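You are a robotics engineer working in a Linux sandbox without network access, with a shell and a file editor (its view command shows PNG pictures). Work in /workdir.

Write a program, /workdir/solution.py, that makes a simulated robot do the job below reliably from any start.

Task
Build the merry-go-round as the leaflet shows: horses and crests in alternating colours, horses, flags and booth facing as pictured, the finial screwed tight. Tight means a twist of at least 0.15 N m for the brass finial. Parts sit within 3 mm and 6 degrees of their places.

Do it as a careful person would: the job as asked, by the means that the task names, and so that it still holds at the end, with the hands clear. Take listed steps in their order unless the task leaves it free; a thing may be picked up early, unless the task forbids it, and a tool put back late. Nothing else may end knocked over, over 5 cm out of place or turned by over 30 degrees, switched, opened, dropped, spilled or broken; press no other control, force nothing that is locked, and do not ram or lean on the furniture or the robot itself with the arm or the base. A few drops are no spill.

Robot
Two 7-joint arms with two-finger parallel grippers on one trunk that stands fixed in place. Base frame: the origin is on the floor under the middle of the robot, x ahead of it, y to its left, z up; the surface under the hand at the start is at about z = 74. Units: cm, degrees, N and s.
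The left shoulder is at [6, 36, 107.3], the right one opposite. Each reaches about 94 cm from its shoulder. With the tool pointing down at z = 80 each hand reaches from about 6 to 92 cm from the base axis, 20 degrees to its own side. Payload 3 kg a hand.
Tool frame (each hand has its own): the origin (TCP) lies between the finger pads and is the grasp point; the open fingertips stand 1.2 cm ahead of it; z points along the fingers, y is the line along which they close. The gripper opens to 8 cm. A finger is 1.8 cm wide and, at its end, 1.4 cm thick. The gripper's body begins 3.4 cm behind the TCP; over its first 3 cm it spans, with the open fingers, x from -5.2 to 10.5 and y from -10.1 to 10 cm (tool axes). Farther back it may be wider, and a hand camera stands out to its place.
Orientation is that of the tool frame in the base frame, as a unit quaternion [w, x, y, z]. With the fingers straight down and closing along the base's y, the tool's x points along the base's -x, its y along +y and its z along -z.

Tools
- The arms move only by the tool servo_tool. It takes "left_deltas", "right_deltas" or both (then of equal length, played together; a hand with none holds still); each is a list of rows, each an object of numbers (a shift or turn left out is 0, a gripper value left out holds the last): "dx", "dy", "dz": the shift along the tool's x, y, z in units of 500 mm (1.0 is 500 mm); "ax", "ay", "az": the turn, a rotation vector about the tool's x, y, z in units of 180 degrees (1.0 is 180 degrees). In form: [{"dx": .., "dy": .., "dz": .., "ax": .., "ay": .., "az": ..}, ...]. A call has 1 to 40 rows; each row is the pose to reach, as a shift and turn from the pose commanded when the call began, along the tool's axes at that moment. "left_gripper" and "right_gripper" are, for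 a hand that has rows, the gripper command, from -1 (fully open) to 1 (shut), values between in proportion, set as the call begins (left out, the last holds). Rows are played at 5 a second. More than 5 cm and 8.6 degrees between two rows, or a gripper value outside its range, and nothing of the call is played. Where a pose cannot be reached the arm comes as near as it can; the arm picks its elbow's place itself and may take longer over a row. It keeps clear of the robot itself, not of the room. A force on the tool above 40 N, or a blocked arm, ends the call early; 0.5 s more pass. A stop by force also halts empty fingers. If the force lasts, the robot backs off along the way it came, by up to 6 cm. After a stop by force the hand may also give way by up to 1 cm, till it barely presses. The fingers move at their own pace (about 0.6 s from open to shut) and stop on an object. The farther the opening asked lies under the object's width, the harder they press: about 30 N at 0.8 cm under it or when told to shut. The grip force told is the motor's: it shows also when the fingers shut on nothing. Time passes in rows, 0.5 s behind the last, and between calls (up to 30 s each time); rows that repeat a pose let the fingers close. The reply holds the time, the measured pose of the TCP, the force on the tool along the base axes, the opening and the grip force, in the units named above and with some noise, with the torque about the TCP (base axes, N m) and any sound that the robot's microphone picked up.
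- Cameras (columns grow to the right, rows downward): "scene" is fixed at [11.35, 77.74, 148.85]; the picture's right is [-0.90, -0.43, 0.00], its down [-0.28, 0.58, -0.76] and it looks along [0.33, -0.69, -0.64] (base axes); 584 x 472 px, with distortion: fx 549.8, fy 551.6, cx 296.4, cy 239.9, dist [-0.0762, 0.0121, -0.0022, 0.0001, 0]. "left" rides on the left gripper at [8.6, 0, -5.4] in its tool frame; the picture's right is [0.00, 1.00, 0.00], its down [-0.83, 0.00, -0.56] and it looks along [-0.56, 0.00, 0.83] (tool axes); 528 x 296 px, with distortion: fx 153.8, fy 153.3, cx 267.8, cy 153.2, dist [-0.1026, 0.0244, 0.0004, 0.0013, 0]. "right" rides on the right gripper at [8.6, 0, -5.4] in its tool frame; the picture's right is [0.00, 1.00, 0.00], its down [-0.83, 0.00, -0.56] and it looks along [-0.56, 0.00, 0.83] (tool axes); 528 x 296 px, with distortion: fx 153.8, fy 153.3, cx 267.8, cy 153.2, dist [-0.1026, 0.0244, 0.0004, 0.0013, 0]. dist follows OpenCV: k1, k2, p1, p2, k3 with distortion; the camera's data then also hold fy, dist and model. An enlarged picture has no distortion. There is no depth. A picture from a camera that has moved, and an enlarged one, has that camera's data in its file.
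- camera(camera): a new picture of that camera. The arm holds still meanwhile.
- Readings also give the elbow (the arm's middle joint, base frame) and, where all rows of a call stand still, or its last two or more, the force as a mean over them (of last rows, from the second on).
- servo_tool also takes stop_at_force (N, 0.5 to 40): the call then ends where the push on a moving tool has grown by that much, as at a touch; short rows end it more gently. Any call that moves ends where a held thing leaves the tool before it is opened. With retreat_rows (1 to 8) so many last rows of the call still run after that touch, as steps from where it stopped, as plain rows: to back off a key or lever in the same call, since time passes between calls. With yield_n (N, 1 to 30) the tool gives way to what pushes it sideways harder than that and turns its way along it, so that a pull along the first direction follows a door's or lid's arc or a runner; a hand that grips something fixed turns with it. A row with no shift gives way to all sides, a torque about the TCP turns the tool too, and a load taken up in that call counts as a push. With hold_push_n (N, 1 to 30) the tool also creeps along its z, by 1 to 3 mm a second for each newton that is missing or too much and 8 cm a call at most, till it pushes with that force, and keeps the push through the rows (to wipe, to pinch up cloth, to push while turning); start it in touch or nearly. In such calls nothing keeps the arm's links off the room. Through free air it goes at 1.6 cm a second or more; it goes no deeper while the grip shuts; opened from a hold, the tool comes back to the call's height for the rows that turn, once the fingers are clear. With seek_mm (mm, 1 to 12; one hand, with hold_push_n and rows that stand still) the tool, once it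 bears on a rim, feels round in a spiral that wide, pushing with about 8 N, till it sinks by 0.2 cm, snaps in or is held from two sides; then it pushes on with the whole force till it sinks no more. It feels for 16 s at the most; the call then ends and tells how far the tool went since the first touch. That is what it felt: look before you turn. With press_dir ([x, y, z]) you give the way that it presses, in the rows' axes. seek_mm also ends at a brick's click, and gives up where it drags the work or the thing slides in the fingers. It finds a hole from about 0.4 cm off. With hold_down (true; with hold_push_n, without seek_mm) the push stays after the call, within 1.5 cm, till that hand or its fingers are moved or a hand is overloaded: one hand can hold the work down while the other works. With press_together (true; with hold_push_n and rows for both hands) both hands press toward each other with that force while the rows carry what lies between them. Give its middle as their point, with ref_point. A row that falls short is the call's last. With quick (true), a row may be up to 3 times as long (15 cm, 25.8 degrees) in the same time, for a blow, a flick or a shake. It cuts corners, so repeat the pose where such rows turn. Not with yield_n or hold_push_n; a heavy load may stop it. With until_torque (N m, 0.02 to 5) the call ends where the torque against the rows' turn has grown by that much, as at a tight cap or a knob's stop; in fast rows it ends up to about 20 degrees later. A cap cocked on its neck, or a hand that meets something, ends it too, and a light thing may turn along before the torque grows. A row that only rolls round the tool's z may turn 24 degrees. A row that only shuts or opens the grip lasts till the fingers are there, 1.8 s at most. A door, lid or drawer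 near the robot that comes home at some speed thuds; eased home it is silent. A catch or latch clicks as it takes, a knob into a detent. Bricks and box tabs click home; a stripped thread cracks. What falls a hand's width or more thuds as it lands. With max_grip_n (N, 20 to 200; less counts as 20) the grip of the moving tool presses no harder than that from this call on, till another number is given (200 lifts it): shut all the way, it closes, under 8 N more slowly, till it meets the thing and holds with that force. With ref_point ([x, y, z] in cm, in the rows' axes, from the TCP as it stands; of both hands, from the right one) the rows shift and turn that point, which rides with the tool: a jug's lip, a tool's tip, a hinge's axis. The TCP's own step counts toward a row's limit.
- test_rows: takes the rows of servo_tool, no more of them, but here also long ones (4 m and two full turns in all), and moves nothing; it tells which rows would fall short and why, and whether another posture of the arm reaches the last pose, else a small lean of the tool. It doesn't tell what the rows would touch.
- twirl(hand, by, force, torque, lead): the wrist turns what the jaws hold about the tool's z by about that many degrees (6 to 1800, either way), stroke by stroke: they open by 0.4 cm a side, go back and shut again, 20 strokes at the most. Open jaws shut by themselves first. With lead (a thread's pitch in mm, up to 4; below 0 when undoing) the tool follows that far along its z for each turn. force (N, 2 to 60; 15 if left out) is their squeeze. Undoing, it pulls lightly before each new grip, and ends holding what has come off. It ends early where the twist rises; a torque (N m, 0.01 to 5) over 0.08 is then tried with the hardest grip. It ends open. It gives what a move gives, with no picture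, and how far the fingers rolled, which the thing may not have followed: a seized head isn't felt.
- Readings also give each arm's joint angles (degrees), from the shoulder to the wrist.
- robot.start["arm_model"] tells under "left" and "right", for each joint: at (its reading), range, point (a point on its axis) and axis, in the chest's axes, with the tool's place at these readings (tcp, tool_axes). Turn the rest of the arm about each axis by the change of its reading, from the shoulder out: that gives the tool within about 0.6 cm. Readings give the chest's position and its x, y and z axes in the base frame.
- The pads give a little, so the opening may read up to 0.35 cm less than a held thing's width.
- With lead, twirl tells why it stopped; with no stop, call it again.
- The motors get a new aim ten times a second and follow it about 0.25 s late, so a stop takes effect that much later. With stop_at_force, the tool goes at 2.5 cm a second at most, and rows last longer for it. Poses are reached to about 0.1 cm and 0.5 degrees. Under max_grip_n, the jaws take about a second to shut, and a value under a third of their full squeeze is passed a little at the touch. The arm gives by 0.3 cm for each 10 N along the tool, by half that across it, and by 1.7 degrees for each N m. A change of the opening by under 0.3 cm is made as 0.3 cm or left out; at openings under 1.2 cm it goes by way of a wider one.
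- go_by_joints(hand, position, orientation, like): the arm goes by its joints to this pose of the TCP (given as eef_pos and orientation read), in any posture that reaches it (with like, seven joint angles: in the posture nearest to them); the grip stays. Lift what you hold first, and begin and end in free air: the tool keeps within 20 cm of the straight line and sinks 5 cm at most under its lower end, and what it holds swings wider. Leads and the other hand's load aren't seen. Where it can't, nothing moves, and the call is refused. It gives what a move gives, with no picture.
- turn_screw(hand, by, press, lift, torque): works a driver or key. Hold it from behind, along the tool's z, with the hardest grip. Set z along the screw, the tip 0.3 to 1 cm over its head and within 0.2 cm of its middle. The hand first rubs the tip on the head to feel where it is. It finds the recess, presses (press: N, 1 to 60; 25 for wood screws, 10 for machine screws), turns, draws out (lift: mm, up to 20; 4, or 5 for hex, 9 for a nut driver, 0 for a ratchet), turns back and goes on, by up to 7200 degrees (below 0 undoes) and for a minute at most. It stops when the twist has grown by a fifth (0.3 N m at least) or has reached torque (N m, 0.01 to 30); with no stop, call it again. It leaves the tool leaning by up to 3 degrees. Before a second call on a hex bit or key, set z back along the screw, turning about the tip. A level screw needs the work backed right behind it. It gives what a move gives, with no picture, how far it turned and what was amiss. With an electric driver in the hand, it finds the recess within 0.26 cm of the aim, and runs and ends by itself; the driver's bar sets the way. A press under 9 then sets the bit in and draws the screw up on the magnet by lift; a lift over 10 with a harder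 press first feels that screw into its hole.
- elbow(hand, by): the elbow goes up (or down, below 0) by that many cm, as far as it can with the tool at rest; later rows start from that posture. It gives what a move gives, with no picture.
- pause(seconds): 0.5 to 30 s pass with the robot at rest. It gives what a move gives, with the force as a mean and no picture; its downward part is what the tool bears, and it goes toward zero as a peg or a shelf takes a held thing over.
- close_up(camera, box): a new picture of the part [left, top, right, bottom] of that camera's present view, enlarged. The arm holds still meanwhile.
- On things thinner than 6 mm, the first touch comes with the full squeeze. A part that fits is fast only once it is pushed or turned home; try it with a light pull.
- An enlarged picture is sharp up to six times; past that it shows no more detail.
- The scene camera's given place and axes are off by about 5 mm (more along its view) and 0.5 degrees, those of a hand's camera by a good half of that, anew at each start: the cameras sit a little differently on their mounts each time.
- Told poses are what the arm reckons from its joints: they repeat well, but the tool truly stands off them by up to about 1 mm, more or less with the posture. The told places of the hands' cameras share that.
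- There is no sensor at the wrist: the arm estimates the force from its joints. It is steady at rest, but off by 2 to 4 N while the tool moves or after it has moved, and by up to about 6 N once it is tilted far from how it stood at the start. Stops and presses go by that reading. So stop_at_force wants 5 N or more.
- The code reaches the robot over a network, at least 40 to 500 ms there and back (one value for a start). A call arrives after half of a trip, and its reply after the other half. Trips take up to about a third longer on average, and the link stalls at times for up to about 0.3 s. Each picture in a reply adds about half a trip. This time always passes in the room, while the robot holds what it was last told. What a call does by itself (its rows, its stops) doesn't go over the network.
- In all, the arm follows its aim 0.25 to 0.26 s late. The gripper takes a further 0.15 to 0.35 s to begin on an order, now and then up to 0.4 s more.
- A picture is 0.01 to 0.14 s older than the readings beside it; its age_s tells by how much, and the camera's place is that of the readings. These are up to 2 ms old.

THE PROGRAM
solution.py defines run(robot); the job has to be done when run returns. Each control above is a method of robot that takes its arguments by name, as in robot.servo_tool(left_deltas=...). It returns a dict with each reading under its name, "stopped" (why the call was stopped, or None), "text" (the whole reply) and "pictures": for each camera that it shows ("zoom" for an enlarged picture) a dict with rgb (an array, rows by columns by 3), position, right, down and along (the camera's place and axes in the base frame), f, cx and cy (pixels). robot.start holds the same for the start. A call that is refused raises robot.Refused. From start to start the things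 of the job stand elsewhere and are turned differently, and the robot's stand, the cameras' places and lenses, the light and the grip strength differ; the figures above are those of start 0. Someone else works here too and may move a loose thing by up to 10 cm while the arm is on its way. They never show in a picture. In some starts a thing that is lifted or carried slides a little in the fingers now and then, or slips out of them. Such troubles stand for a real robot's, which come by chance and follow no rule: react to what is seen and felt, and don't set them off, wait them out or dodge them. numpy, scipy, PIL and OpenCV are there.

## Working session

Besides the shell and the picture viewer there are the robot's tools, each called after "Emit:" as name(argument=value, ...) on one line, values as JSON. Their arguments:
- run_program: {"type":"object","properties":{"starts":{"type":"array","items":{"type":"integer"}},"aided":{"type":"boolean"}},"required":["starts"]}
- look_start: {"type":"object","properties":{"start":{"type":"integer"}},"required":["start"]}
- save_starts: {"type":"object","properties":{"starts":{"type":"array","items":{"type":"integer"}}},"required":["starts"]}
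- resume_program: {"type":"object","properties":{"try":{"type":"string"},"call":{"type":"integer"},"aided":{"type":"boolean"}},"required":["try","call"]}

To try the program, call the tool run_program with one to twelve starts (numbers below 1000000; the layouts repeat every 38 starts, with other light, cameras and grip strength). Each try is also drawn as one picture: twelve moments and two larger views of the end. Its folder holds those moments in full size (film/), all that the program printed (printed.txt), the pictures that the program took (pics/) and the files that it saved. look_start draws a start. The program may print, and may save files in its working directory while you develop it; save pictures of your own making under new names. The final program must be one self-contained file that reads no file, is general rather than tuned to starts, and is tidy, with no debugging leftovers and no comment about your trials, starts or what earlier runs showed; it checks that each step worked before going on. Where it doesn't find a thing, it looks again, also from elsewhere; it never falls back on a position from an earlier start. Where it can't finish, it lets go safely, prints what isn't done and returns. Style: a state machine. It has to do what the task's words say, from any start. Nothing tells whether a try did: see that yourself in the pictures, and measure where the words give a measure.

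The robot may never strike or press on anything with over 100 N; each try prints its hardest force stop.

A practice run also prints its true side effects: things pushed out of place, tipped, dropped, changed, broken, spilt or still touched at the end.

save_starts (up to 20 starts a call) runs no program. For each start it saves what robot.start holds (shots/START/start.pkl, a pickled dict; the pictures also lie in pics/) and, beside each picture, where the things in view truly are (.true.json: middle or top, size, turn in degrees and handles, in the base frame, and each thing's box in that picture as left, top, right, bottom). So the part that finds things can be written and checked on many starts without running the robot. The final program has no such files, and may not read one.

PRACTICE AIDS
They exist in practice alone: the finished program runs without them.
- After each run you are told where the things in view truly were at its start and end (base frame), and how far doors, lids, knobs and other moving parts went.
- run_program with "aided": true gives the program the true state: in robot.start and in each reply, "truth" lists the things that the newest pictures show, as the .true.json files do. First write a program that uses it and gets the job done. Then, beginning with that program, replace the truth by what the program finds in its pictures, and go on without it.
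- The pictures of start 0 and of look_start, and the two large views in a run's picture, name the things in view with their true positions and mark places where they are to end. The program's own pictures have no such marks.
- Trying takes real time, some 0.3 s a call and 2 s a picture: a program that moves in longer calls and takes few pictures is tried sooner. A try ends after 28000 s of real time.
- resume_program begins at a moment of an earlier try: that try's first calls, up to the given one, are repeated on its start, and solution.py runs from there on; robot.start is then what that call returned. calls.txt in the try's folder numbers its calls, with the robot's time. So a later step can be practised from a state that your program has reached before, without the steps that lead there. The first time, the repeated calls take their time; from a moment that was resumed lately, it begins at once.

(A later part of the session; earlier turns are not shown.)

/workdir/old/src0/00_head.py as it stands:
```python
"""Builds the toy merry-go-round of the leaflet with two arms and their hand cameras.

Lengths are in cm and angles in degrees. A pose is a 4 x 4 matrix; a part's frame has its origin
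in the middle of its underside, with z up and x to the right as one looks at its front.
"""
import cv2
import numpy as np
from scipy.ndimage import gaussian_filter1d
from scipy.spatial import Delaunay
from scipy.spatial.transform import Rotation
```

Emit:
run_program(starts=[1])

```text
start 1: the program ran to its end; ended at 1 s after 6 calls; force stops 0; side effects: none; picture: runs/022_start1/film.png
truly, at the start (base frame, cm): fairground plinth middle [63.9, -2.1, 76.9], turned -93.0 degrees; round platform middle [72.3, 34.4, 75.8], turned 74.0 degrees; carousel horse middle [58.2, 37.4, 78.6], turned -90.0 degrees; carousel horse middle [53.0, 30.4, 78.6], turned -90.0 degrees; carousel horse middle [75.2, 18.5, 78.6], turned -90.0 degrees; carousel horse middle [53.0, 37.4, 78.6], turned -90.0 degrees; carousel horse middle [70.6, 18.5, 78.6], turned -90.0 degrees; carousel horse middle [66.0, 18.5, 78.6], turned -90.0 degrees; centre column middle [54.9, -28.7, 80.3], turned -87.0 degrees; upper deck middle [73.0, -36.9, 75.5], turned 151.0 degrees; painted crest middle [52.5, -20.2, 76.3], turned -87.0 degrees; painted crest middle [57.1, -20.0, 76.3], turned -87.0 degrees; painted crest middle [66.3, -19.5, 76.3], turned -87.0 degrees; painted crest middle [61.7, -19.7, 76.3], turned -87.0 degrees; painted crest middle [70.9, -19.2, 76.3], turned -87.0 degrees; painted crest middle [75.4, -19.0, 76.3], turned -87.0 degrees
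truly, at the end (base frame, cm): fairground plinth middle [63.9, -2.1, 76.9], turned -93.0 degrees; round platform middle [72.3, 34.4, 75.8], turned 74.0 degrees; carousel horse middle [58.2, 37.4, 78.6], turned -90.0 degrees; carousel horse middle [53.0, 30.4, 78.6], turned -90.0 degrees; carousel horse middle [75.2, 18.5, 78.6], turned -90.0 degrees; carousel horse middle [53.0, 37.4, 78.6], turned -90.0 degrees; carousel horse middle [70.6, 18.5, 78.6], turned -90.0 degrees; carousel horse middle [66.0, 18.5, 78.6], turned -90.0 degrees; centre column middle [54.9, -28.7, 80.3], turned -87.0 degrees; upper deck middle [73.0, -36.9, 75.5], turned 151.0 degrees; painted crest middle [52.5, -20.2, 76.3], turned -87.0 degrees; painted crest middle [57.1, -20.0, 76.3], turned -87.0 degrees; painted crest middle [66.3, -19.5, 76.3], turned -87.0 degrees; painted crest middle [61.7, -19.7, 76.3], turned -87.0 degrees; painted crest middle [70.9, -19.2, 76.3], turned -87.0 degrees; painted crest middle [75.4, -19.0, 76.3], turned -87.0 degrees
[ 50. -35.  95.] (array([  0.,  -7.,   1., 147.,   0.,  40.,   1.]), 0.0) 6 0.1s {'stopped': None, 'every row is in reach': '', 'pictures': {}} every row is in reach
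[ 25. -35. 100.] None 11 0.3s {'stopped': None, 'right hand would fall short': 'row 9, 10, 11 (row 9: joint 2, 4 at its end (1 is at the shoulder); short by 1.0 cm and 1.0 degrees; no clear posture reaches the last pose from here; it does with the tool turned by [-21.0, 21.0, -5.0] degrees about the base axes)', 'pictures': {}} right hand would fall short: row 9, 10, 11 (row 9: joint 2, 4 at its end (1 is at the shoulder); short by 1.0 cm and 1.0 degrees; no clear posture reaches the last pose from here; it does with the tool turned by [-21.0, 21.0, -5.0] degrees about the base axes)
[ 30.  -5. 100.] (array([ 22., -31.,  36., 159.,  10.,  39.,  48.]), 0.0) 13 0.1s {'stopped': None, 'every row is in reach': '', 'pictures': {}} every row is in reach
[40. 20. 85.] (array([ 66.,  33.,  -3., 110., -66.,  37., 119.]), 1.0) 19 0.2s {'stopped': None, 'every row is in reach': '', 'pictures': {}} every row is in reach
[40.  0. 80.] (array([ -29.,   80.,   75.,  144., -132.,   92.,  119.]), 1.0) 15 0.1s {'stopped': None, 'every row is in reach': '', 'pictures': {}} every row is in reach
[ 36. -30.  80.] None 12 0.3s {'stopped': None, 'every row is in reach': '', 'pictures': {}} every row is in reach
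seated 0 attempts [0, 0, 0, 0, 0, 0, 0, 0, 0, 0, 0, 0, 0, 0, 0, 0, 0, 0, 0, 0] calls 0 real 1 cpu 1
```

```bash
cd /workdir && wc -l src/*.py dev/tail.py && cat src/00_head.py src/10_geo.py
```

```text
   19 src/00_head.py
  225 src/10_geo.py
  201 src/15_parts.py
  280 src/20_fit.py
  199 src/30_arm.py
  244 src/40_world.py
  320 src/50_plan.py
  341 src/60_job.py
   90 dev/tail.py
 1919 total
"""Builds the toy merry-go-round of the leaflet with two arms and their hand cameras.

Every part has a small model. Parts are found by colour, and their poses are measured by fitting
the models' edges to enlarged pictures: before each grasp, in the hand over the seat, and again
once let go. A state machine takes the parts to their seats in the leaflet's order.

Lengths are in cm and angles in degrees. A pose is a 4 x 4 matrix. A part's frame has its origin
in the middle of its underside, with z up and x to the right as one looks at its front.
"""
from dataclasses import dataclass, field, replace
from enum import Enum, auto
from functools import cached_property, lru_cache
from itertools import islice, product

import cv2
import numpy as np
from scipy.ndimage import gaussian_filter1d, maximum_filter
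from scipy.spatial import Delaunay, cKDTree
from scipy.spatial.transform import Rotation


# ---------------------------------------------------------------- poses

def shift(x=0.0, y=0.0, z=0.0):
    pose = np.eye(4)
    pose[:3, 3] = x, y, z
    return pose


def turn(x=0.0, y=0.0, z=0.0):
    """The turn by a rotation vector in degrees."""
    pose = np.eye(4)
    pose[:3, :3] = cv2.Rodrigues(np.radians([x, y, z], dtype=float))[0]
    return pose


def twist(six):
    return shift(*six[:3]) @ turn(*six[3:])


def untwist(pose):
    return np.r_[pose[:3, 3], Rotation.from_matrix(pose[:3, :3]).as_rotvec(degrees=True)]


def inv(pose):
    return np.linalg.inv(pose)


def carry(pose, points):
    return np.asarray(points, float) @ pose[:3, :3].T + pose[:3, 3]


def standing(x, y, z, yaw=0.0):
    return shift(x, y, z) @ turn(z=yaw)


def raised(pose, by):
    return shift(z=by) @ pose


def yaw_of(pose):
    return float(np.degrees(np.arctan2(pose[1, 0], pose[0, 0])))


def tilt_of(pose):
    return float(np.degrees(np.arccos(np.clip(pose[2, 2], -1, 1))))


def apart(pose, other):
    """The distance and the angle between two poses."""
    step = untwist(inv(pose) @ other)
    return norm(step[:3]), norm(step[3:])


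def near(pose, other, distance, angle):
    return bool(np.all(np.array(apart(pose, other)) <= (distance, angle)))


def wrap(angle, period=360.0):
    return (angle + period / 2) % period - period / 2


def norm(vector):
    return float(np.linalg.norm(vector))


def unit(vectors):
    return vectors / np.maximum(np.linalg.norm(vectors, axis=-1, keepdims=True), 1e-12)


def grid(*axes):
    return np.stack(np.meshgrid(*axes, indexing="ij"), -1).reshape(-1, len(axes)).astype(float)


# ---------------------------------------------------------------- shapes

# Hues as log(red / green), log(blue / green); thin or blurred patches look paler.
PAINTS = {
    "red": [(0.45, 0.0), (0.62, -0.2), (0.75, 0.0), (1.0, 0.0)], "orange": [(0.45, -0.72), (0.55, -1.0)],
    "yellow": [(0.17, -0.58), (0.23, -0.8), (0.24, -1.05)], "green": [(-0.26, -0.47)],
    "teal": [(-0.25, -0.06), (-0.55, -0.02), (-0.85, 0.0)], "blue": [(-0.08, 0.22), (-0.25, 0.42), (-0.5, 0.58)],
    "brown": [(0.4, -0.42)], "wood": [(0.145, -0.275), (0.08, -0.16)], "grey": [(0.0, -0.02)],
}
PAINT = {name: number for number, name in enumerate(PAINTS)}


class Shape:
    """Triangles that hide what is behind them, and the edges and dabs of paint that may show.

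    An edge has two ends, the normals of the two faces at it, and a weight for the case that both
    faces are seen; on the outline of the shape it always counts in full.
    """

    def __init__(self, triangles=(), ends=(), normals=(), crease=(), dabs=(), paints=()):
        self.triangles = np.reshape(triangles, (-1, 3, 3)).astype(float)
        self.ends = np.reshape(ends, (-1, 2, 3)).astype(float)
        self.normals = np.reshape(normals, (-1, 2, 3)).astype(float)
        self.crease = np.array(crease, float)
        self.dabs = np.reshape(dabs, (-1, 3)).astype(float)
        self.paints = np.array(paints, int)

    def __add__(self, other):
        return joined([self, other])

    def at(self, pose):
        return Shape(carry(pose, self.triangles), carry(pose, self.ends),
                     self.normals @ pose[:3, :3].T, self.crease, carry(pose, self.dabs), self.paints)

    def lowest(self, pose):
        return float(carry(pose, self.triangles)[..., 2].min())

    @cached_property
    def skin(self):
        """Points all over the surface, about half a centimetre apart."""
        points = [np.zeros((0, 3))]
        for a, b, c in self.triangles:
            count = int(max(norm(b - a), norm(c - a), norm(c - b)) / 0.3) + 1
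            shares = grid(*[np.linspace(0, 1, count + 1)] * 2)
            points.append(a + shares[shares.sum(1) < 1.001] @ np.array([b - a, c - a]))
        points = np.concatenate(points)
        points = points[np.argsort(-np.linalg.norm(points - points.mean(0), axis=1))]
        return points[np.unique(np.floor(points / 0.45 + 0.3), axis=0, return_index=True)[1]]

    @cached_property
    def middle(self):
        corners = self.triangles.reshape(-1, 3)
        return (corners.min(0) + corners.max(0)) / 2

    @cached_property
    def radius(self):
        return float(np.linalg.norm(self.triangles - self.middle, axis=2).max())


def joined(shapes):
    shapes = [Shape(), *shapes]
    return Shape(*(np.concatenate([getattr(shape, key) for shape in shapes])
                   for key in ("triangles", "ends", "normals", "crease", "dabs", "paints")))


def sixfold(shape):
    return joined(shape.at(turn(z=60 * k)) for k in range(6))


def ring(radius, count=48, start=0.0):
    angles = np.radians(start + np.arange(count) * 360 / count)
    return radius * np.c_[np.cos(angles), np.sin(angles)]


def hexagon(across_flats):
    """With corners on the y axis."""
    return ring(across_flats / np.sqrt(3), 6, 30)


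def rectangle(x0, x1, y0, y1):
    return np.array([[x0, y0], [x1, y0], [x1, y1], [x0, y1]], float)


def centred(width, depth):
    return rectangle(-width / 2, width / 2, -depth / 2, depth / 2)


def mirrored(right_half):
    return [*right_half, *((-x, z) for x, z in reversed(right_half) if x)]


def filled(outline, z):
    corners = outline[Delaunay(outline, qhull_options="QJ").simplices]
    contour = outline.astype(np.float32)
    corners = corners[[cv2.pointPolygonTest(contour, tuple(c.mean(0)), False) > 0 for c in corners]]
    return np.concatenate([corners, np.full((len(corners), 3, 1), z)], axis=2)


def loft(*levels, crease=1.0):
    """A body through anticlockwise outlines at rising heights, given as (outline, z)."""
    rings = np.array([np.c_[outline, np.full(len(outline), z)] for outline, z in levels])
    after = np.roll(rings, -1, axis=1)
    sides = unit(np.cross(after[1:] - rings[:-1], rings[1:] - after[:-1]))
    up = np.broadcast_to([0.0, 0.0, 1.0], rings[:1].shape)
    bands = np.concatenate([-up, sides, up])
    ends = np.concatenate([np.stack([rings, after], 2), np.stack([rings[:-1], rings[1:]], 2)])
    normals = np.concatenate([np.stack([bands[:-1], bands[1:]], 2),
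                              np.stack([np.roll(sides, 1, axis=1), sides], 2)]).reshape(-1, 2, 3)
    triangles = [np.stack([rings[:-1], after[:-1], after[1:]], 2).reshape(-1, 3, 3),
                 np.stack([rings[:-1], after[1:], rings[1:]], 2).reshape(-1, 3, 3),
                 filled(*levels[0]), filled(*levels[-1])]
    sharp = (normals[:, 0] * normals[:, 1]).sum(1) < 0.85
    return Shape(np.concatenate(triangles), ends, normals, sharp * crease)


def prism(outline, z0, z1, crease=1.0):
    return loft((outline, z0), (outline, z1), crease=crease)


def lathe(*profile, count=32, crease=1.0):
    return loft(*((ring(radius, count), z) for radius, z in profile), crease=crease)


def line(outline, z=0.0, closed=True):
    """A line drawn on a face that looks up."""
    points = np.c_[outline, np.full(len(outline), z)]
    ends = np.stack([points, np.roll(points, -1, axis=0)], 1)[:None if closed else -1]
    return Shape((), ends, np.broadcast_to([0.0, 0.0, 1.0], ends.shape), np.ones(len(ends)))


def dabs(paint, places, z=0.0):
    return Shape(dabs=np.c_[places, np.full(len(places), z)], paints=[PAINT[paint]] * len(places))


def cut_out(outline, thickness, face):
    """A flat upright piece with an outline in x and z, painted alike on both faces."""
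    front = face.at(shift(z=thickness / 2))
    body = prism(np.array(outline, float), -thickness / 2, thickness / 2)
    return (body + front + front.at(np.diag([1.0, 1.0, -1.0, 1.0]))).at(turn(x=90))


def socket(length, width, height, wall=0.32, bevel=0.125):
    """Four walls round an opening of that length and width, bevelled on the inside."""
    def wall_piece(span, inner):
        section = np.array([[inner, 0], [inner + wall, 0], [inner + wall, height],
                            [inner + bevel, height], [inner, height - bevel]])
        return prism(section, -span / 2, span / 2, crease=0.5).at(turn(x=90))

    side, end = wall_piece(length + 2 * wall, width / 2), wall_piece(width, length / 2)
    return side.at(turn(z=90)) + side.at(turn(z=-90)) + end + end.at(turn(z=180))
```

```bash
cd /workdir && cat src/15_parts.py
```

```text
# ---------------------------------------------------------------- the parts

def pointing_down(x, y, z, yaw=0.0, lean=0.0):
    """The tool at a point, its camera towards -x at yaw 0; a lean lowers the camera."""
    return standing(x, y, z, yaw) @ turn(y=180 - lean)


@dataclass
class Grip:
    """The tool's pose in a part's frame. A loose grip serves only to stand the part up."""
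    pose: np.ndarray
    width: float
    cost: float
    loose: bool


def grips(point, width, yaws, leans=(0,), backs=(0.0,), loose=False):
    """Grips with the pads' middle at a point, or drawn back from it to keep off the table."""
    return [Grip(pointing_down(*point, yaw, lean) @ shift(z=-0.4 - back), width,
                 abs(lean) / 40 + 2 * back, loose) for yaw, lean, back in product(yaws, leans, backs)]


def lengthwise(length):
    """Loose grips on both ends of a part that lies on its side."""
    return [Grip(turn(x=-90) @ grip.pose, length, grip.cost, True)
            for grip in grips((0, -length / 2, 0), length, BY_FACES, (-40, -20, 0, 20))]


@dataclass(eq=False)
class Kind:
    """What is known of a sort of thing before it is seen."""
    name: str
    shape: Shape
    period: float = 360.0        # the turn after which it looks the same
    grips: list = field(default_factory=list)
    entry: float = 0.0           # how far above its seat it comes free
    holder: "Kind" = None
    falls: bool = False          # whether it can lie on its side
    doubts: tuple = (0,)         # turns after which it looks nearly the same
    marks: tuple = tuple(PAINTS)  # the paints by which it is looked for

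    def rests(self):
        """Its poses at rest with its middle over the origin, the upright one first."""
        poses = [turn(x=tilt) @ shift(*-self.shape.middle) for tilt in (0, 88)[:1 + self.falls]]
        return [raised(pose, -self.shape.lowest(pose)) for pose in poses]

    def alike(self, pose):
        return [pose @ turn(z=angle) for angle in np.arange(0, 360, self.period)]

    def mistakable(self, pose):
        poses = [pose @ turn(z=angle) for angle in self.doubts]
        return [raised(other, self.shape.lowest(pose) - self.shape.lowest(other)) for other in poses]


def plinth_shape():
    peg = loft((hexagon(2.0), 2.2), (hexagon(2.0), 5.6), (hexagon(1.7), 5.8), crease=0.4)
    sockets = [socket(2.66, 2.06, 0.98).at(BOOTH_SEAT)] + [socket(2.44, 0.44, 0.98).at(s) for s in FLAG_SEATS]
    lawn = [p for p in grid(np.linspace(-7, 7, 6), np.linspace(-7.5, 6.5, 6)) if norm(p) > 5]
    return (prism(rectangle(-8.48, 8.48, -11.48, 8.07), 0, 1.6, crease=0.5) + peg + joined(sockets)
            + lathe((4.23, 1.6), (4.23, 2.2), count=48) + dabs("wood", ring(3.2, 12), 2.2)
            + dabs("green", lawn + [(-2.8, -10.5), (-2.8, -9)], 1.6))


def disc_shape(radius, thickness, hub_radius, height, hole, paint, socket_shape):
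    return (lathe((radius, 0), (radius, thickness), count=72) + sixfold(socket_shape)
            + lathe((hub_radius, thickness), (hub_radius, height)) + line(hexagon(hole), height)
            + dabs(paint, ring(hub_radius - 0.3, 12), height)
            + dabs(paint, ring(hub_radius, 12), (thickness + height) / 2)
            + dabs("wood", np.r_[ring(3.5, 6), ring(radius - 1, 6)], thickness))


def canopy_shape():
    slope = shift(5.8, 0, 0.4) @ turn(y=25.5)
    seam = line([(0, 0), (-4.85, 0)], closed=False).at(slope)
    stripe = dabs("red", [(-0.8, 0), (-2.5, 0)]).at(turn(z=15) @ slope)
    return (lathe((5.8, 0), (5.8, 0.4), (1.4, 2.5), (1.4, 3.5), count=48) + line(ring(0.36, 12), 3.5)
            + sixfold(seam + seam.at(turn(z=30)) + stripe) + dabs("red", ring(0.9, 6), 3.5)
            + sixfold(dabs("grey", [(-0.8, 0), (-2.5, 0)]).at(turn(z=45) @ slope)))


def column_shape():
    head = loft((hexagon(1.6), 6.4), (hexagon(1.6), 7.7), (hexagon(1.25), 7.9), crease=0.6)
    bands = [lathe((1.71, z - 0.18), (1.71, z + 0.18)) for z in (2.0, 3.9, 5.8)]
    return (lathe((1.7, 0), (1.7, 6.4)) + head + joined(bands)
            + lathe((0.3, 7.9), (0.3, 11.0), (0.18, 11.1), count=12, crease=0)
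            + joined(dabs("yellow", ring(1.7, 12), z) for z in (1.0, 2.95, 4.85))
            + dabs("yellow", ring(1.35, 6), 6.4))


def horse_shape(coat):
    outline = [
        (-0.45, 0), (0.45, 0), (0.6, 0.15), (0.6, 0.96), (0.3, 0.96), (0.3, 2.88), (0.97, 3.03),
        (1.75, 2.8), (1.63, 2.1), (1.94, 2.05), (2.07, 3.05), (1.42, 3.3), (1.48, 3.66),
        (1.79, 4.51), (2.21, 4.31), (2.43, 4.6), (1.58, 5.6), (1.48, 5.27), (1.34, 5.29),
        (0.87, 4.21), (0.3, 4.34), (0.3, 7.8), (-0.3, 7.8), (-0.3, 4.34), (-0.8, 4.25),
        (-1.38, 3.93), (-1.39, 4.01), (-1.95, 4.01), (-2.29, 3.23), (-2.09, 2.85), (-1.51, 3.51),
        (-1.38, 3.25), (-1.67, 2.35), (-2.29, 1.79), (-2.07, 1.55), (-1.35, 2.08), (-0.72, 2.96),
        (-0.3, 2.89), (-0.3, 0.96), (-0.6, 0.96), (-0.6, 0.15)]
    hide = [(-1.0, 3.7), (-1.1, 3.2), (-1.3, 2.6), (-0.6, 3.25), (0, 3.1), (0.6, 3.25), (1.0, 3.5),
            (1.1, 3.9), (1.4, 4.4), (1.6, 4.8)]
    return cut_out(outline, 0.6, dabs(coat, hide) + dabs("yellow", [(0, z) for z in (2.1, 5.0, 5.7, 6.4, 7.1)]))


def crest_shape(paint):
    outline = mirrored([(0.85, 0), (1.0, 0.15), (1.0, 0.75), (3.2, 0.75), (3.2, 1.85), (3.07, 2.2),
                        (2.8, 2.42), (2.4, 2.5), (2.0, 2.42), (1.72, 2.25), (1.45, 2.67),
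                        (1.03, 2.96), (0.55, 3.14), (0, 3.2)])
    oval = line(ring(1, 16) * (0.9, 0.76) + (0, 2.0)) + line([(-3.2, 0.96), (3.2, 0.96)], closed=False)
    ground = mirrored([(2.9, 1.2), (2.2, 1.2), (1.3, 1.17), (2.4, 2.1), (1.3, 2.2), (0.9, 2.7)])
    return cut_out(outline, 0.4, oval + dabs(paint, ground))


def flag_shape():
    outline = [(-1.1, 0), (1.1, 0), (1.2, 0.1), (1.2, 0.94), (-0.4, 0.94), (-0.4, 5.2), (2.1, 6.1),
               (-0.4, 7.0), (-0.4, 7.2), (-0.9, 7.2), (-0.9, 0.94), (-1.2, 0.94), (-1.2, 0.1)]
    return cut_out(outline, 0.4, line([(-0.4, 5.2), (-0.4, 7.0)], closed=False)
                   + dabs("orange", [(0, 5.7), (0, 6.1), (0, 6.5), (0.6, 6.1), (1.2, 6.1)])
                   + dabs("yellow", [(-0.65, z) for z in (2, 3.5, 5, 6.5)]))


def booth_shape():
    body = prism(centred(2.6, 2.0), 0, 3.75) + loft((centred(3.0, 2.4), 3.75), (centred(1.2, 0.02), 4.75), crease=0.6)
    pane = grid((-0.5, 0, 0.5), (2.1, 2.4, 2.7))
    window = line(rectangle(-0.8, 0.8, 1.85, 2.95), 1) + dabs("blue", pane, 1)
    walls = dabs("grey", pane, -1) + dabs("grey", [(0, 1)], 1) + joined(
        dabs("grey", pane[::2], side).at(turn(y=90)) for side in (-1.3, 1.3))
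    return (body + (window + walls).at(turn(x=90))
            + dabs("red", grid((-1.05, 0, 1.05), (-0.6, 0, 0.6)), 4.25) + dabs("red", centred(2.7, 2.05), 3.92))


def finial_shape():
    return (lathe((0.9, 0), (0.9, 0.9), count=24) + lathe((1.29, 0.9), (1.29, 1.9), count=24)
            + lathe((1.1, 1.9), (0.89, 2.3), (0.6, 2.53), (0.3, 2.62), count=24, crease=0.5)
            + lathe((0.3, 2.62), (0.3, 2.93), (0.08, 3.32), count=12, crease=0)
            + dabs("yellow", ring(0.9, 6), 0.4) + dabs("yellow", ring(1.29, 8), 1.4)
            + dabs("yellow", ring(0.89, 6), 2.3))


def mat_shape():
    inside, outside = np.linspace(-12, 12, 5), np.linspace(-10, 10, 3)
    return (prism(centred(MAT_SIDE, MAT_SIDE), 0, MAT_HEIGHT, crease=0.3) + dabs("grey", grid(inside, inside), MAT_HEIGHT)
            + dabs("wood", np.r_[grid((-15.5, 15.5), outside), grid(outside, (-15.5, 15.5))]))


def leaflet_shape():
    plan = rectangle(9.4, 15.3, 1.3, 8.0)
    sheet = (prism(rectangle(-21, 21, 0, 29.7), -0.3, 0, crease=0.3) + line(plan)
             + dabs("green", [(12.3, 1.9), (14.6, 2), (-3, 2.4), (-17.5, 21.5), (-13.5, 21)])
             + dabs("grey", grid((-19.5, -10, 4.5, 19), (2, 6, 12))))
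    return sheet.at(shift(z=0.7) @ turn(x=60)) + dabs("wood", grid(np.linspace(-18, 18, 7), (-2.5,)))


MAT_SIDE, MAT_HEIGHT = 27.6, 0.7
BOOTH_SEAT = shift(-6.2, -9.3, 1.6)
FLAG_SEATS = shift(0.8, -9.9, 1.6), shift(6.0, -9.9, 1.6)
HORSE_SEATS = [turn(z=60 * k) @ shift(0, -5.4, 0.6) for k in range(6)]
CREST_SEATS = [turn(z=60 * k) @ shift(0, -6.8, 0.5) for k in range(6)]
ALL_ROUND, BY_FLATS, BY_ENDS, BY_FACES = range(0, 360, 15), range(30, 360, 60), (90, 270), (0, 180)
SLANTS = (*range(-65, -25, 5), *range(25, 70, 5))

MAT = Kind("mat", mat_shape(), 90)
LEAFLET = Kind("leaflet", leaflet_shape())
HORSE_HOLDER = Kind("horse holder", socket(1.24, 0.64, 0.9), 180)
CREST_HOLDER = Kind("crest holder", socket(2.04, 0.44, 0.7), 180)
FLAG_HOLDER = Kind("flag holder", socket(2.44, 0.44, 0.9), 180)
PLINTH = Kind("plinth", plinth_shape(), grips=grips((0, 0, 4.2), 2.0, BY_FLATS))
PLATFORM = Kind("platform", disc_shape(7.6, 0.6, 1.8, 2.2, 2.04, "red", HORSE_HOLDER.shape.at(HORSE_SEATS[0])),
                60, grips((0, 0, 1.7), 3.6, ALL_ROUND), entry=3.6)
DECK = Kind("upper deck", disc_shape(8.0, 0.5, 1.7, 1.6, 1.64, "yellow", CREST_HOLDER.shape.at(CREST_SEATS[0])),
            60, grips((0, 0, 1.55), 3.4, ALL_ROUND), entry=4.7)
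CANOPY = Kind("canopy", canopy_shape(), 60, grips((0, 0, 3.4), 2.8, ALL_ROUND), entry=4.2)
COLUMN = Kind("column", column_shape(), 60,
              grips((0, 0, 7.6), 1.6, BY_FLATS) + grips((0, 0, 5.0), 3.4, ALL_ROUND, (45, 50, 55), loose=True),
              entry=1.4, falls=True, doubts=(0, 15, 30, 45))
HORSES = [Kind(f"{name} horse", horse_shape(coat),
               grips=grips((0, 0, 6.85), 0.6, BY_ENDS) + grips((0, 0, 6.9), 0.6, BY_ENDS, SLANTS, (0, 0.7)),
               entry=0.9, holder=HORSE_HOLDER, falls=True, doubts=(0, 180))
          for name, coat in (("white", "grey"), ("brown", "brown"))]
CRESTS = [Kind(f"{paint} crest", crest_shape(paint), 180,
               grips((0, 0, 2.2), 0.4, BY_FACES) + grips((0, 0, 1.6), 6.4, BY_ENDS, loose=True)
               + grips((0, 0, 1.5), 6.4, BY_ENDS, SLANTS, (0.8,), loose=True),
               entry=0.7, holder=CREST_HOLDER, falls=True) for paint in ("blue", "teal")]
FINIAL = Kind("finial", finial_shape(), 30,
              grips((0, 0, 1.45), 2.58, range(0, 360, 30)) + lengthwise(3.3)
              + grips((0, 0, 1.45), 2.58, BY_ENDS, (-90, *SLANTS, 90), (0, 0.2), loose=True), entry=0.7, falls=True)
BOOTH = Kind("booth", booth_shape(),
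             grips=grips((0, 0, 2.3), 2.6, BY_ENDS, (0, *SLANTS), (0, 0.3))
             + grips((0, 0, 2.3), 2.0, BY_FACES, (0, *SLANTS), (0, 0.3)) + lengthwise(4.8),
             entry=1.0, falls=True, doubts=(0, 90, 180, 270), marks=("red",))
FLAG = Kind("flag", flag_shape(), grips=grips((-0.65, 0, 3.5), 0.5, BY_ENDS, SLANTS, (0, 0.4, 0.8)),
            entry=1.0, holder=FLAG_HOLDER, falls=True, doubts=(0, 180))

# The kinds of one form, with their number, by the side of the plinth on which they are laid out.
KIT = {"left": [([MAT], 1), ([PLATFORM], 1), ([CANOPY], 1), (HORSES, 6)],
       "right": [([MAT], 1), ([DECK], 1), ([COLUMN], 1), (CRESTS, 6), ([FLAG], 2), ([BOOTH], 1), ([FINIAL], 1)]}


def family_of(kind):
    return next((kinds for kinds in (HORSES, CRESTS) if kind in kinds), [kind])
```

```bash
cd /workdir && cat src/20_fit.py
```

```text
# ---------------------------------------------------------------- pictures

FAINT_EDGE = 0.025


def hues(rgb):
    log = np.log(rgb.astype(np.float32) + 8)
    return log[..., ::2] - log[..., 1:2]


class View:
    """A picture with its lens, the pose of the hand that took it, and the camera's mount."""

    def __init__(self, picture, tool, mount, gap, cast=(0.0, 0.0)):
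        self.rgb = np.ascontiguousarray(picture["rgb"])
        self.tool, self.mount, self.gap, self.cast = tool, mount, gap, np.float32(cast)
        self.focal = np.array([picture["f"], picture.get("fy", picture["f"])], float)
        self.centre = np.array([picture["cx"], picture["cy"]], float) - 0.5
        self.dist = np.array(picture.get("dist", np.zeros(5)), float)
        self.size = np.array(self.rgb.shape[1::-1])

    @property
    def camera(self):
        return self.tool @ self.mount

    @cached_property
    def log(self):
        return np.log(cv2.GaussianBlur(self.rgb.astype(np.float32), (0, 0), 0.6) + 20)

    @cached_property
    def pyramid(self):
        """At halving sizes: two channels for the way that edges run, then one for each paint."""
        smooth = cv2.GaussianBlur(self.log, (0, 0), 0.6)
        grey = smooth.mean(2, keepdims=True)
        smooth = np.concatenate([grey, 1.7 * (smooth - grey)], axis=2)
        gx, gy = (cv2.Sobel(smooth, -1, *order, scale=0.125) for order in ((1, 0), (0, 1)))
        xx, xy, yy = (gx * gx).sum(2), (gx * gy).sum(2), (gy * gy).sum(2)
        edges = np.stack([xx - yy, 2 * xy], -1) / (xx + yy + 2 * FAINT_EDGE ** 2)[..., None]
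        hue = hues(cv2.GaussianBlur(self.rgb, (0, 0), 0.7)) - self.cast
        off = np.stack([np.min([((hue - np.float32(h)) ** 2).sum(2) for h in samples], axis=0)
                        for samples in PAINTS.values()], -1)
        likeness = np.exp((off.min(2, keepdims=True) - off) / 0.02)
        levels = [np.concatenate([edges, likeness / likeness.sum(2, keepdims=True)], axis=2)]
        while len(levels) < 6:
            levels.append(cv2.pyrDown(levels[-1]))
        return levels

    def scale(self, point):
        """Pixels for each centimetre at a point."""
        return self.focal[0] / max(norm(carry(inv(self.camera), point)), 1.0)

    def level(self, point, blur):
        return int(np.clip(np.round(np.log2(max(blur * self.scale(point), 1))), 0, 5))

    def feature(self, level, pixels, channels):
        image = self.pyramid[level]
        column, row = np.moveaxis(np.rint(pixels / 2 ** level).astype(int), -1, 0)
        return image[np.clip(row, 0, len(image) - 1), np.clip(column, 0, image.shape[1] - 1), channels]

    def project(self, points):
        in_camera = carry(inv(self.camera), points)
        flat = in_camera[..., :2] / np.maximum(in_camera[..., 2:], 1e-3)
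        if self.dist.any():
            k1, k2, p1, p2, _ = self.dist
            x, y = flat[..., 0], flat[..., 1]
            r2 = np.minimum(x * x + y * y, 6.0)
            gain = 1 + k1 * r2 + k2 * r2 * r2
            flat = np.stack([x * gain + 2 * p1 * x * y + p2 * (r2 + 2 * x * x),
                             y * gain + 2 * p2 * x * y + p1 * (r2 + 2 * y * y)], -1)
        return flat * self.focal + self.centre

    def frames(self, points, margin=3):
        pixels = self.project(points)
        return ((pixels >= margin) & (pixels <= self.size - 1 - margin)).all(-1)

    def shows(self, points, triangles):
        """Which points are in the picture and not behind one of the triangles."""
        shown = self.frames(points)
        if shown.any() and len(triangles):
            to_camera = inv(self.camera)
            shown[shown] = ~hidden(carry(to_camera, points[shown]), carry(to_camera, triangles))
        return shown

    def sample(self, pixels):
        return cv2.remap(self.log, pixels.astype(np.float32), None, cv2.INTER_LINEAR,
                         borderMode=cv2.BORDER_REPLICATE)


def hidden(points, triangles):
    """Which points lie behind a triangle, all given in the camera's frame."""
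    flat, corners = points[:, :2] / points[:, 2:], triangles[..., :2] / np.maximum(triangles[..., 2:], 1e-3)
    triangles = triangles[((corners.max(1) >= flat.min(0)) & (corners.min(1) <= flat.max(0))).all(1)]
    planes = np.cross(np.roll(triangles, -1, axis=1), np.roll(triangles, -2, axis=1))
    volume = (triangles[:, 0] * planes[:, 0]).sum(1)
    usable = np.abs(volume) > 1e-6
    planes = (planes[usable] / volume[usable, None, None]).astype(np.float32)
    nearer = (points - 0.06 * unit(points)).astype(np.float32)
    u, v, w = (nearer @ planes[:, k].T for k in range(3))
    return ((np.minimum(np.minimum(u, v), w) > -1e-6) & (u + v + w > 1)).any(1)


# ---------------------------------------------------------------- fitting shapes to pictures

class Sight:
    """What a view shows of a shape at a pose: spots along its edges, and dabs of its paint."""

    STEP = 0.5

    def __init__(self, shape, pose, view, cover, spacing=4.0):
        self.view, self.pose = view, pose
        ends = carry(pose, shape.ends)
        rays = unit(ends.mean(1) - view.camera[:3, 3])
        facing = (shape.normals @ pose[:3, :3].T * rays[:, None]).sum(2) < 0
        weight = np.where(facing.all(1), shape.crease, facing.any(1))
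        length = np.linalg.norm(np.diff(view.project(ends), axis=1)[:, 0], axis=1)
        counts = ((weight > 0) & (length > 0.7)) * np.clip(np.round(length / spacing), 1, 150).astype(int)
        edge = np.repeat(np.arange(len(counts)), counts)
        share = (np.arange(len(edge)) - np.repeat(np.cumsum(counts) - counts, counts) + 0.5) / counts[edge]
        along = ends[edge, 1] - ends[edge, 0]
        points = np.concatenate([ends[edge, 0] + share[:, None] * along, carry(pose, shape.dabs)])
        shown = view.shows(points, np.concatenate([carry(pose, shape.triangles), cover]))
        on_edge, on_dab = shown[:len(edge)], shown[len(edge):]
        self.spots, self.dabs = points[:len(edge)][on_edge], points[len(edge):][on_dab]
        self.weight = (weight[edge] * np.minimum(length[edge] / counts[edge] / spacing, 1))[on_edge]
        self.paints = shape.paints[on_dab]
        self.pixels = view.project(self.spots)
        self.along = unit(view.project(self.spots + 0.01 * unit(along[on_edge])) - self.pixels)
        self.across = self.along[:, ::-1] * (-1, 1)

    def moves(self, points, poses):
        """How the points' pixels change as the shape takes each of these poses."""
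        local = carry(inv(self.pose), points)
        return np.array([self.view.project(carry(pose, local)) for pose in poses]) - self.view.project(points)

    def match(self, nudged, steps, blur):
        """Sums of edge and paint likeness for steps in the parameters that nudge the pose so."""
        view, count = self.view, len(self.spots)
        points = np.concatenate([self.spots, self.dabs])
        if not len(points):
            return np.zeros((2, len(steps)))
        pixels = view.project(points) + np.tensordot(steps, self.moves(points, nudged) / NUDGE, 1)
        level = view.level(points.mean(0), blur)
        x, y = self.across.T
        edges = (view.feature(level, pixels[:, :count], 0) @ (self.weight * (x * x - y * y))
                 + view.feature(level, pixels[:, :count], 1) @ (self.weight * 2 * x * y))
        paint = view.feature(max(level - 1, 0), pixels[:, count:], 2 + self.paints).sum(1)
        return np.array([edges * max(1, 2 ** level / 2.5), paint])

    def scan(self, reach):
        """Measures how strong an edge runs at each offset across the spots."""
        self.offsets = np.arange(-reach - 3, reach + 3.01, self.STEP)
        across = self.pixels[:, None] + self.offsets[:, None] * self.across[:, None]
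        profile = sum(self.view.sample(across + side * self.along[:, None]) for side in (-1.5, 0, 1.5)) / 3
        slope = gaussian_filter1d(profile, 1.0, axis=1, order=1, mode="nearest") / self.STEP
        grey = slope.mean(2, keepdims=True)
        self.strength = np.sqrt(grey[..., 0] ** 2 + 3 * ((slope - grey) ** 2).sum(2))

    def nearest_edges(self, expected, width):
        """For each spot the offset of a clear edge near the expected one, and its clearness."""
        strength = self.strength
        peak = np.zeros(strength.shape, bool)
        peak[:, 1:-1] = (strength[:, 1:-1] > strength[:, :-2]) & (strength[:, 1:-1] >= strength[:, 2:])
        clear = peak * strength ** 2 / (strength ** 2 + FAINT_EDGE ** 2)
        merit = clear * np.sqrt(strength) / (1 + ((self.offsets - expected[:, None]) / width) ** 2)
        rows, best = np.arange(len(peak)), np.clip(merit.argmax(1), 1, peak.shape[1] - 2)
        low, top, high = (strength[rows, best + k] for k in (-1, 0, 1))
        between = np.clip(0.5 * (low - high) / np.minimum(low - 2 * top + high, -1e-9), -0.5, 0.5)
        return self.offsets[best] + self.STEP * between, clear[rows, best]


NUDGE = 1e-3
RANDOM = np.random.default_rng(0)


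@dataclass
class Fit:
    """Parameters that put a shape on its picture, with the shares of edges and paint that agree."""
    values: np.ndarray = None
    edges: float = 0.0
    paint: float = 0.0
    support: float = 0.0
    dabs: int = 0
    pose: np.ndarray = None

    @property
    def merit(self):
        paint = (self.paint * self.dabs + 0.5) / (self.dabs + 1)
        return (self.edges + 0.5 * paint) * self.support / (self.support + 10)

    @property
    def is_sure(self):
        return self.edges > 0.62 and self.merit > 0.9

    @property
    def is_fair(self):
        return self.edges > 0.42 and self.merit > 0.62


def best(fits):
    return max(fits, key=lambda found: found.merit, default=Fit())


class Problem:
    """Shapes seen in views, as (shape, view, cover), whose poses follow from some parameters."""

    def __init__(self, sightings, poses_for, spread):
        self.sightings, self.poses_for, self.spread = sightings, poses_for, np.array(spread, float)

    def sights(self, values, spacing):
        """Each sight, with its poses for a small change of each parameter."""
        nudged = zip(*(self.poses_for(values + NUDGE * step) for step in np.eye(len(values))))
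        return [(Sight(shape, pose, view, cover, spacing), poses)
                for (shape, view, cover), pose, poses in zip(self.sightings, self.poses_for(values), nudged)]

    def best_step(self, values, steps, blur, penalty=0.0):
        sights = self.sights(values, 6.0)
        edges, paint = sum(sight.match(nudged, steps, blur) for sight, nudged in sights)
        scores = (edges / (sum(sight.weight.sum() for sight, _ in sights) + 15)
                  + 0.6 * paint / (sum(len(sight.dabs) for sight, _ in sights) + 3) - penalty)
        return values + steps[scores.argmax()], float(scores.max())

    def search(self, values, spread):
        """Narrows down on the best match by ever smaller random steps."""
        shape, view, _ = self.sightings[0]
        scale = view.scale(carry(self.poses_for(values)[0], shape.middle))
        spread = np.array(spread, float)
        while True:
            blur = 0.4 * norm(spread * np.repeat([1, np.radians(shape.radius) / 2], 3))
            steps = RANDOM.normal(size=(500, 6)) * spread * (np.arange(500) > 0)[:, None]
            values, _ = self.best_step(values, steps, blur, 0.003 * (((values + steps) / self.spread) ** 2).sum(1))
            spread *= 0.5
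            if blur * scale < 2:
                return values

    def adjust(self, values, reaches=(4, 2.5, 2)):
        """Draws the spots onto the edges near them by robust least squares."""
        for reach in reaches:
            sights = [(sight, nudged) for sight, nudged in self.sights(values, 4.0) if len(sight.spots)]
            if not sights:
                return Fit(values)
            slopes = np.concatenate([(s.moves(s.spots, nudged) * s.across).sum(2).T / NUDGE for s, nudged in sights])
            sights = [sight for sight, _ in sights]
            weight = np.concatenate([sight.weight for sight in sights])
            cuts = np.cumsum([len(sight.spots) for sight in sights])[:-1]
            for sight in sights:
                sight.scan(reach)
            step = np.zeros(len(values))
            for width in reach / 2 * np.linspace(1, 0.5, 5):
                expected = slopes @ step
                offset, clear = np.concatenate(
                    [s.nearest_edges(e, width) for s, e in zip(sights, np.split(expected, cuts))], axis=1)
                trust = 0.5 * weight * clear / (1 + ((offset - expected) / (0.6 * width)) ** 2) ** 2
                step = np.linalg.solve(slopes.T @ (slopes * trust[:, None]) + np.diag(self.spread ** -2),
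                                       slopes.T @ (trust * offset) - values / self.spread ** 2)
            values = values + step
        agreeing = (weight * clear * (np.abs(offset - slopes @ step) < 1)).sum()
        paint = np.concatenate([s.view.feature(0, s.view.project(s.dabs), 2 + s.paints) for s in sights])
        return Fit(values, agreeing / weight.sum(), paint.sum() / max(len(paint), 1), weight.sum(), len(paint))


def posing(sightings, pose, spread, frame=None):
    """The problem of one shape's pose, which may be off by a spread in the axes of a frame."""
    frame = shift(*carry(pose, sightings[0][0].middle)) if frame is None else frame
    local = inv(frame) @ pose
    return Problem(sightings, lambda values: [frame @ twist(values) @ local] * len(sightings), spread)


def fit(sightings, pose, spread, frame=None, tries=2):
    """The best fit from the given pose and from searches round it."""
    if not sightings:
        return Fit()
    problem, start = posing(sightings, pose, spread, frame), np.zeros(6)
    fits = [problem.adjust(start)]
    while len(fits) <= tries and (len(fits) == 1 or max(f.edges for f in fits) < 0.7):
        fits.append(problem.adjust(problem.search(start, problem.spread)))
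    found = best(fits)
    found.pose = problem.poses_for(found.values)[0]
    return found
```

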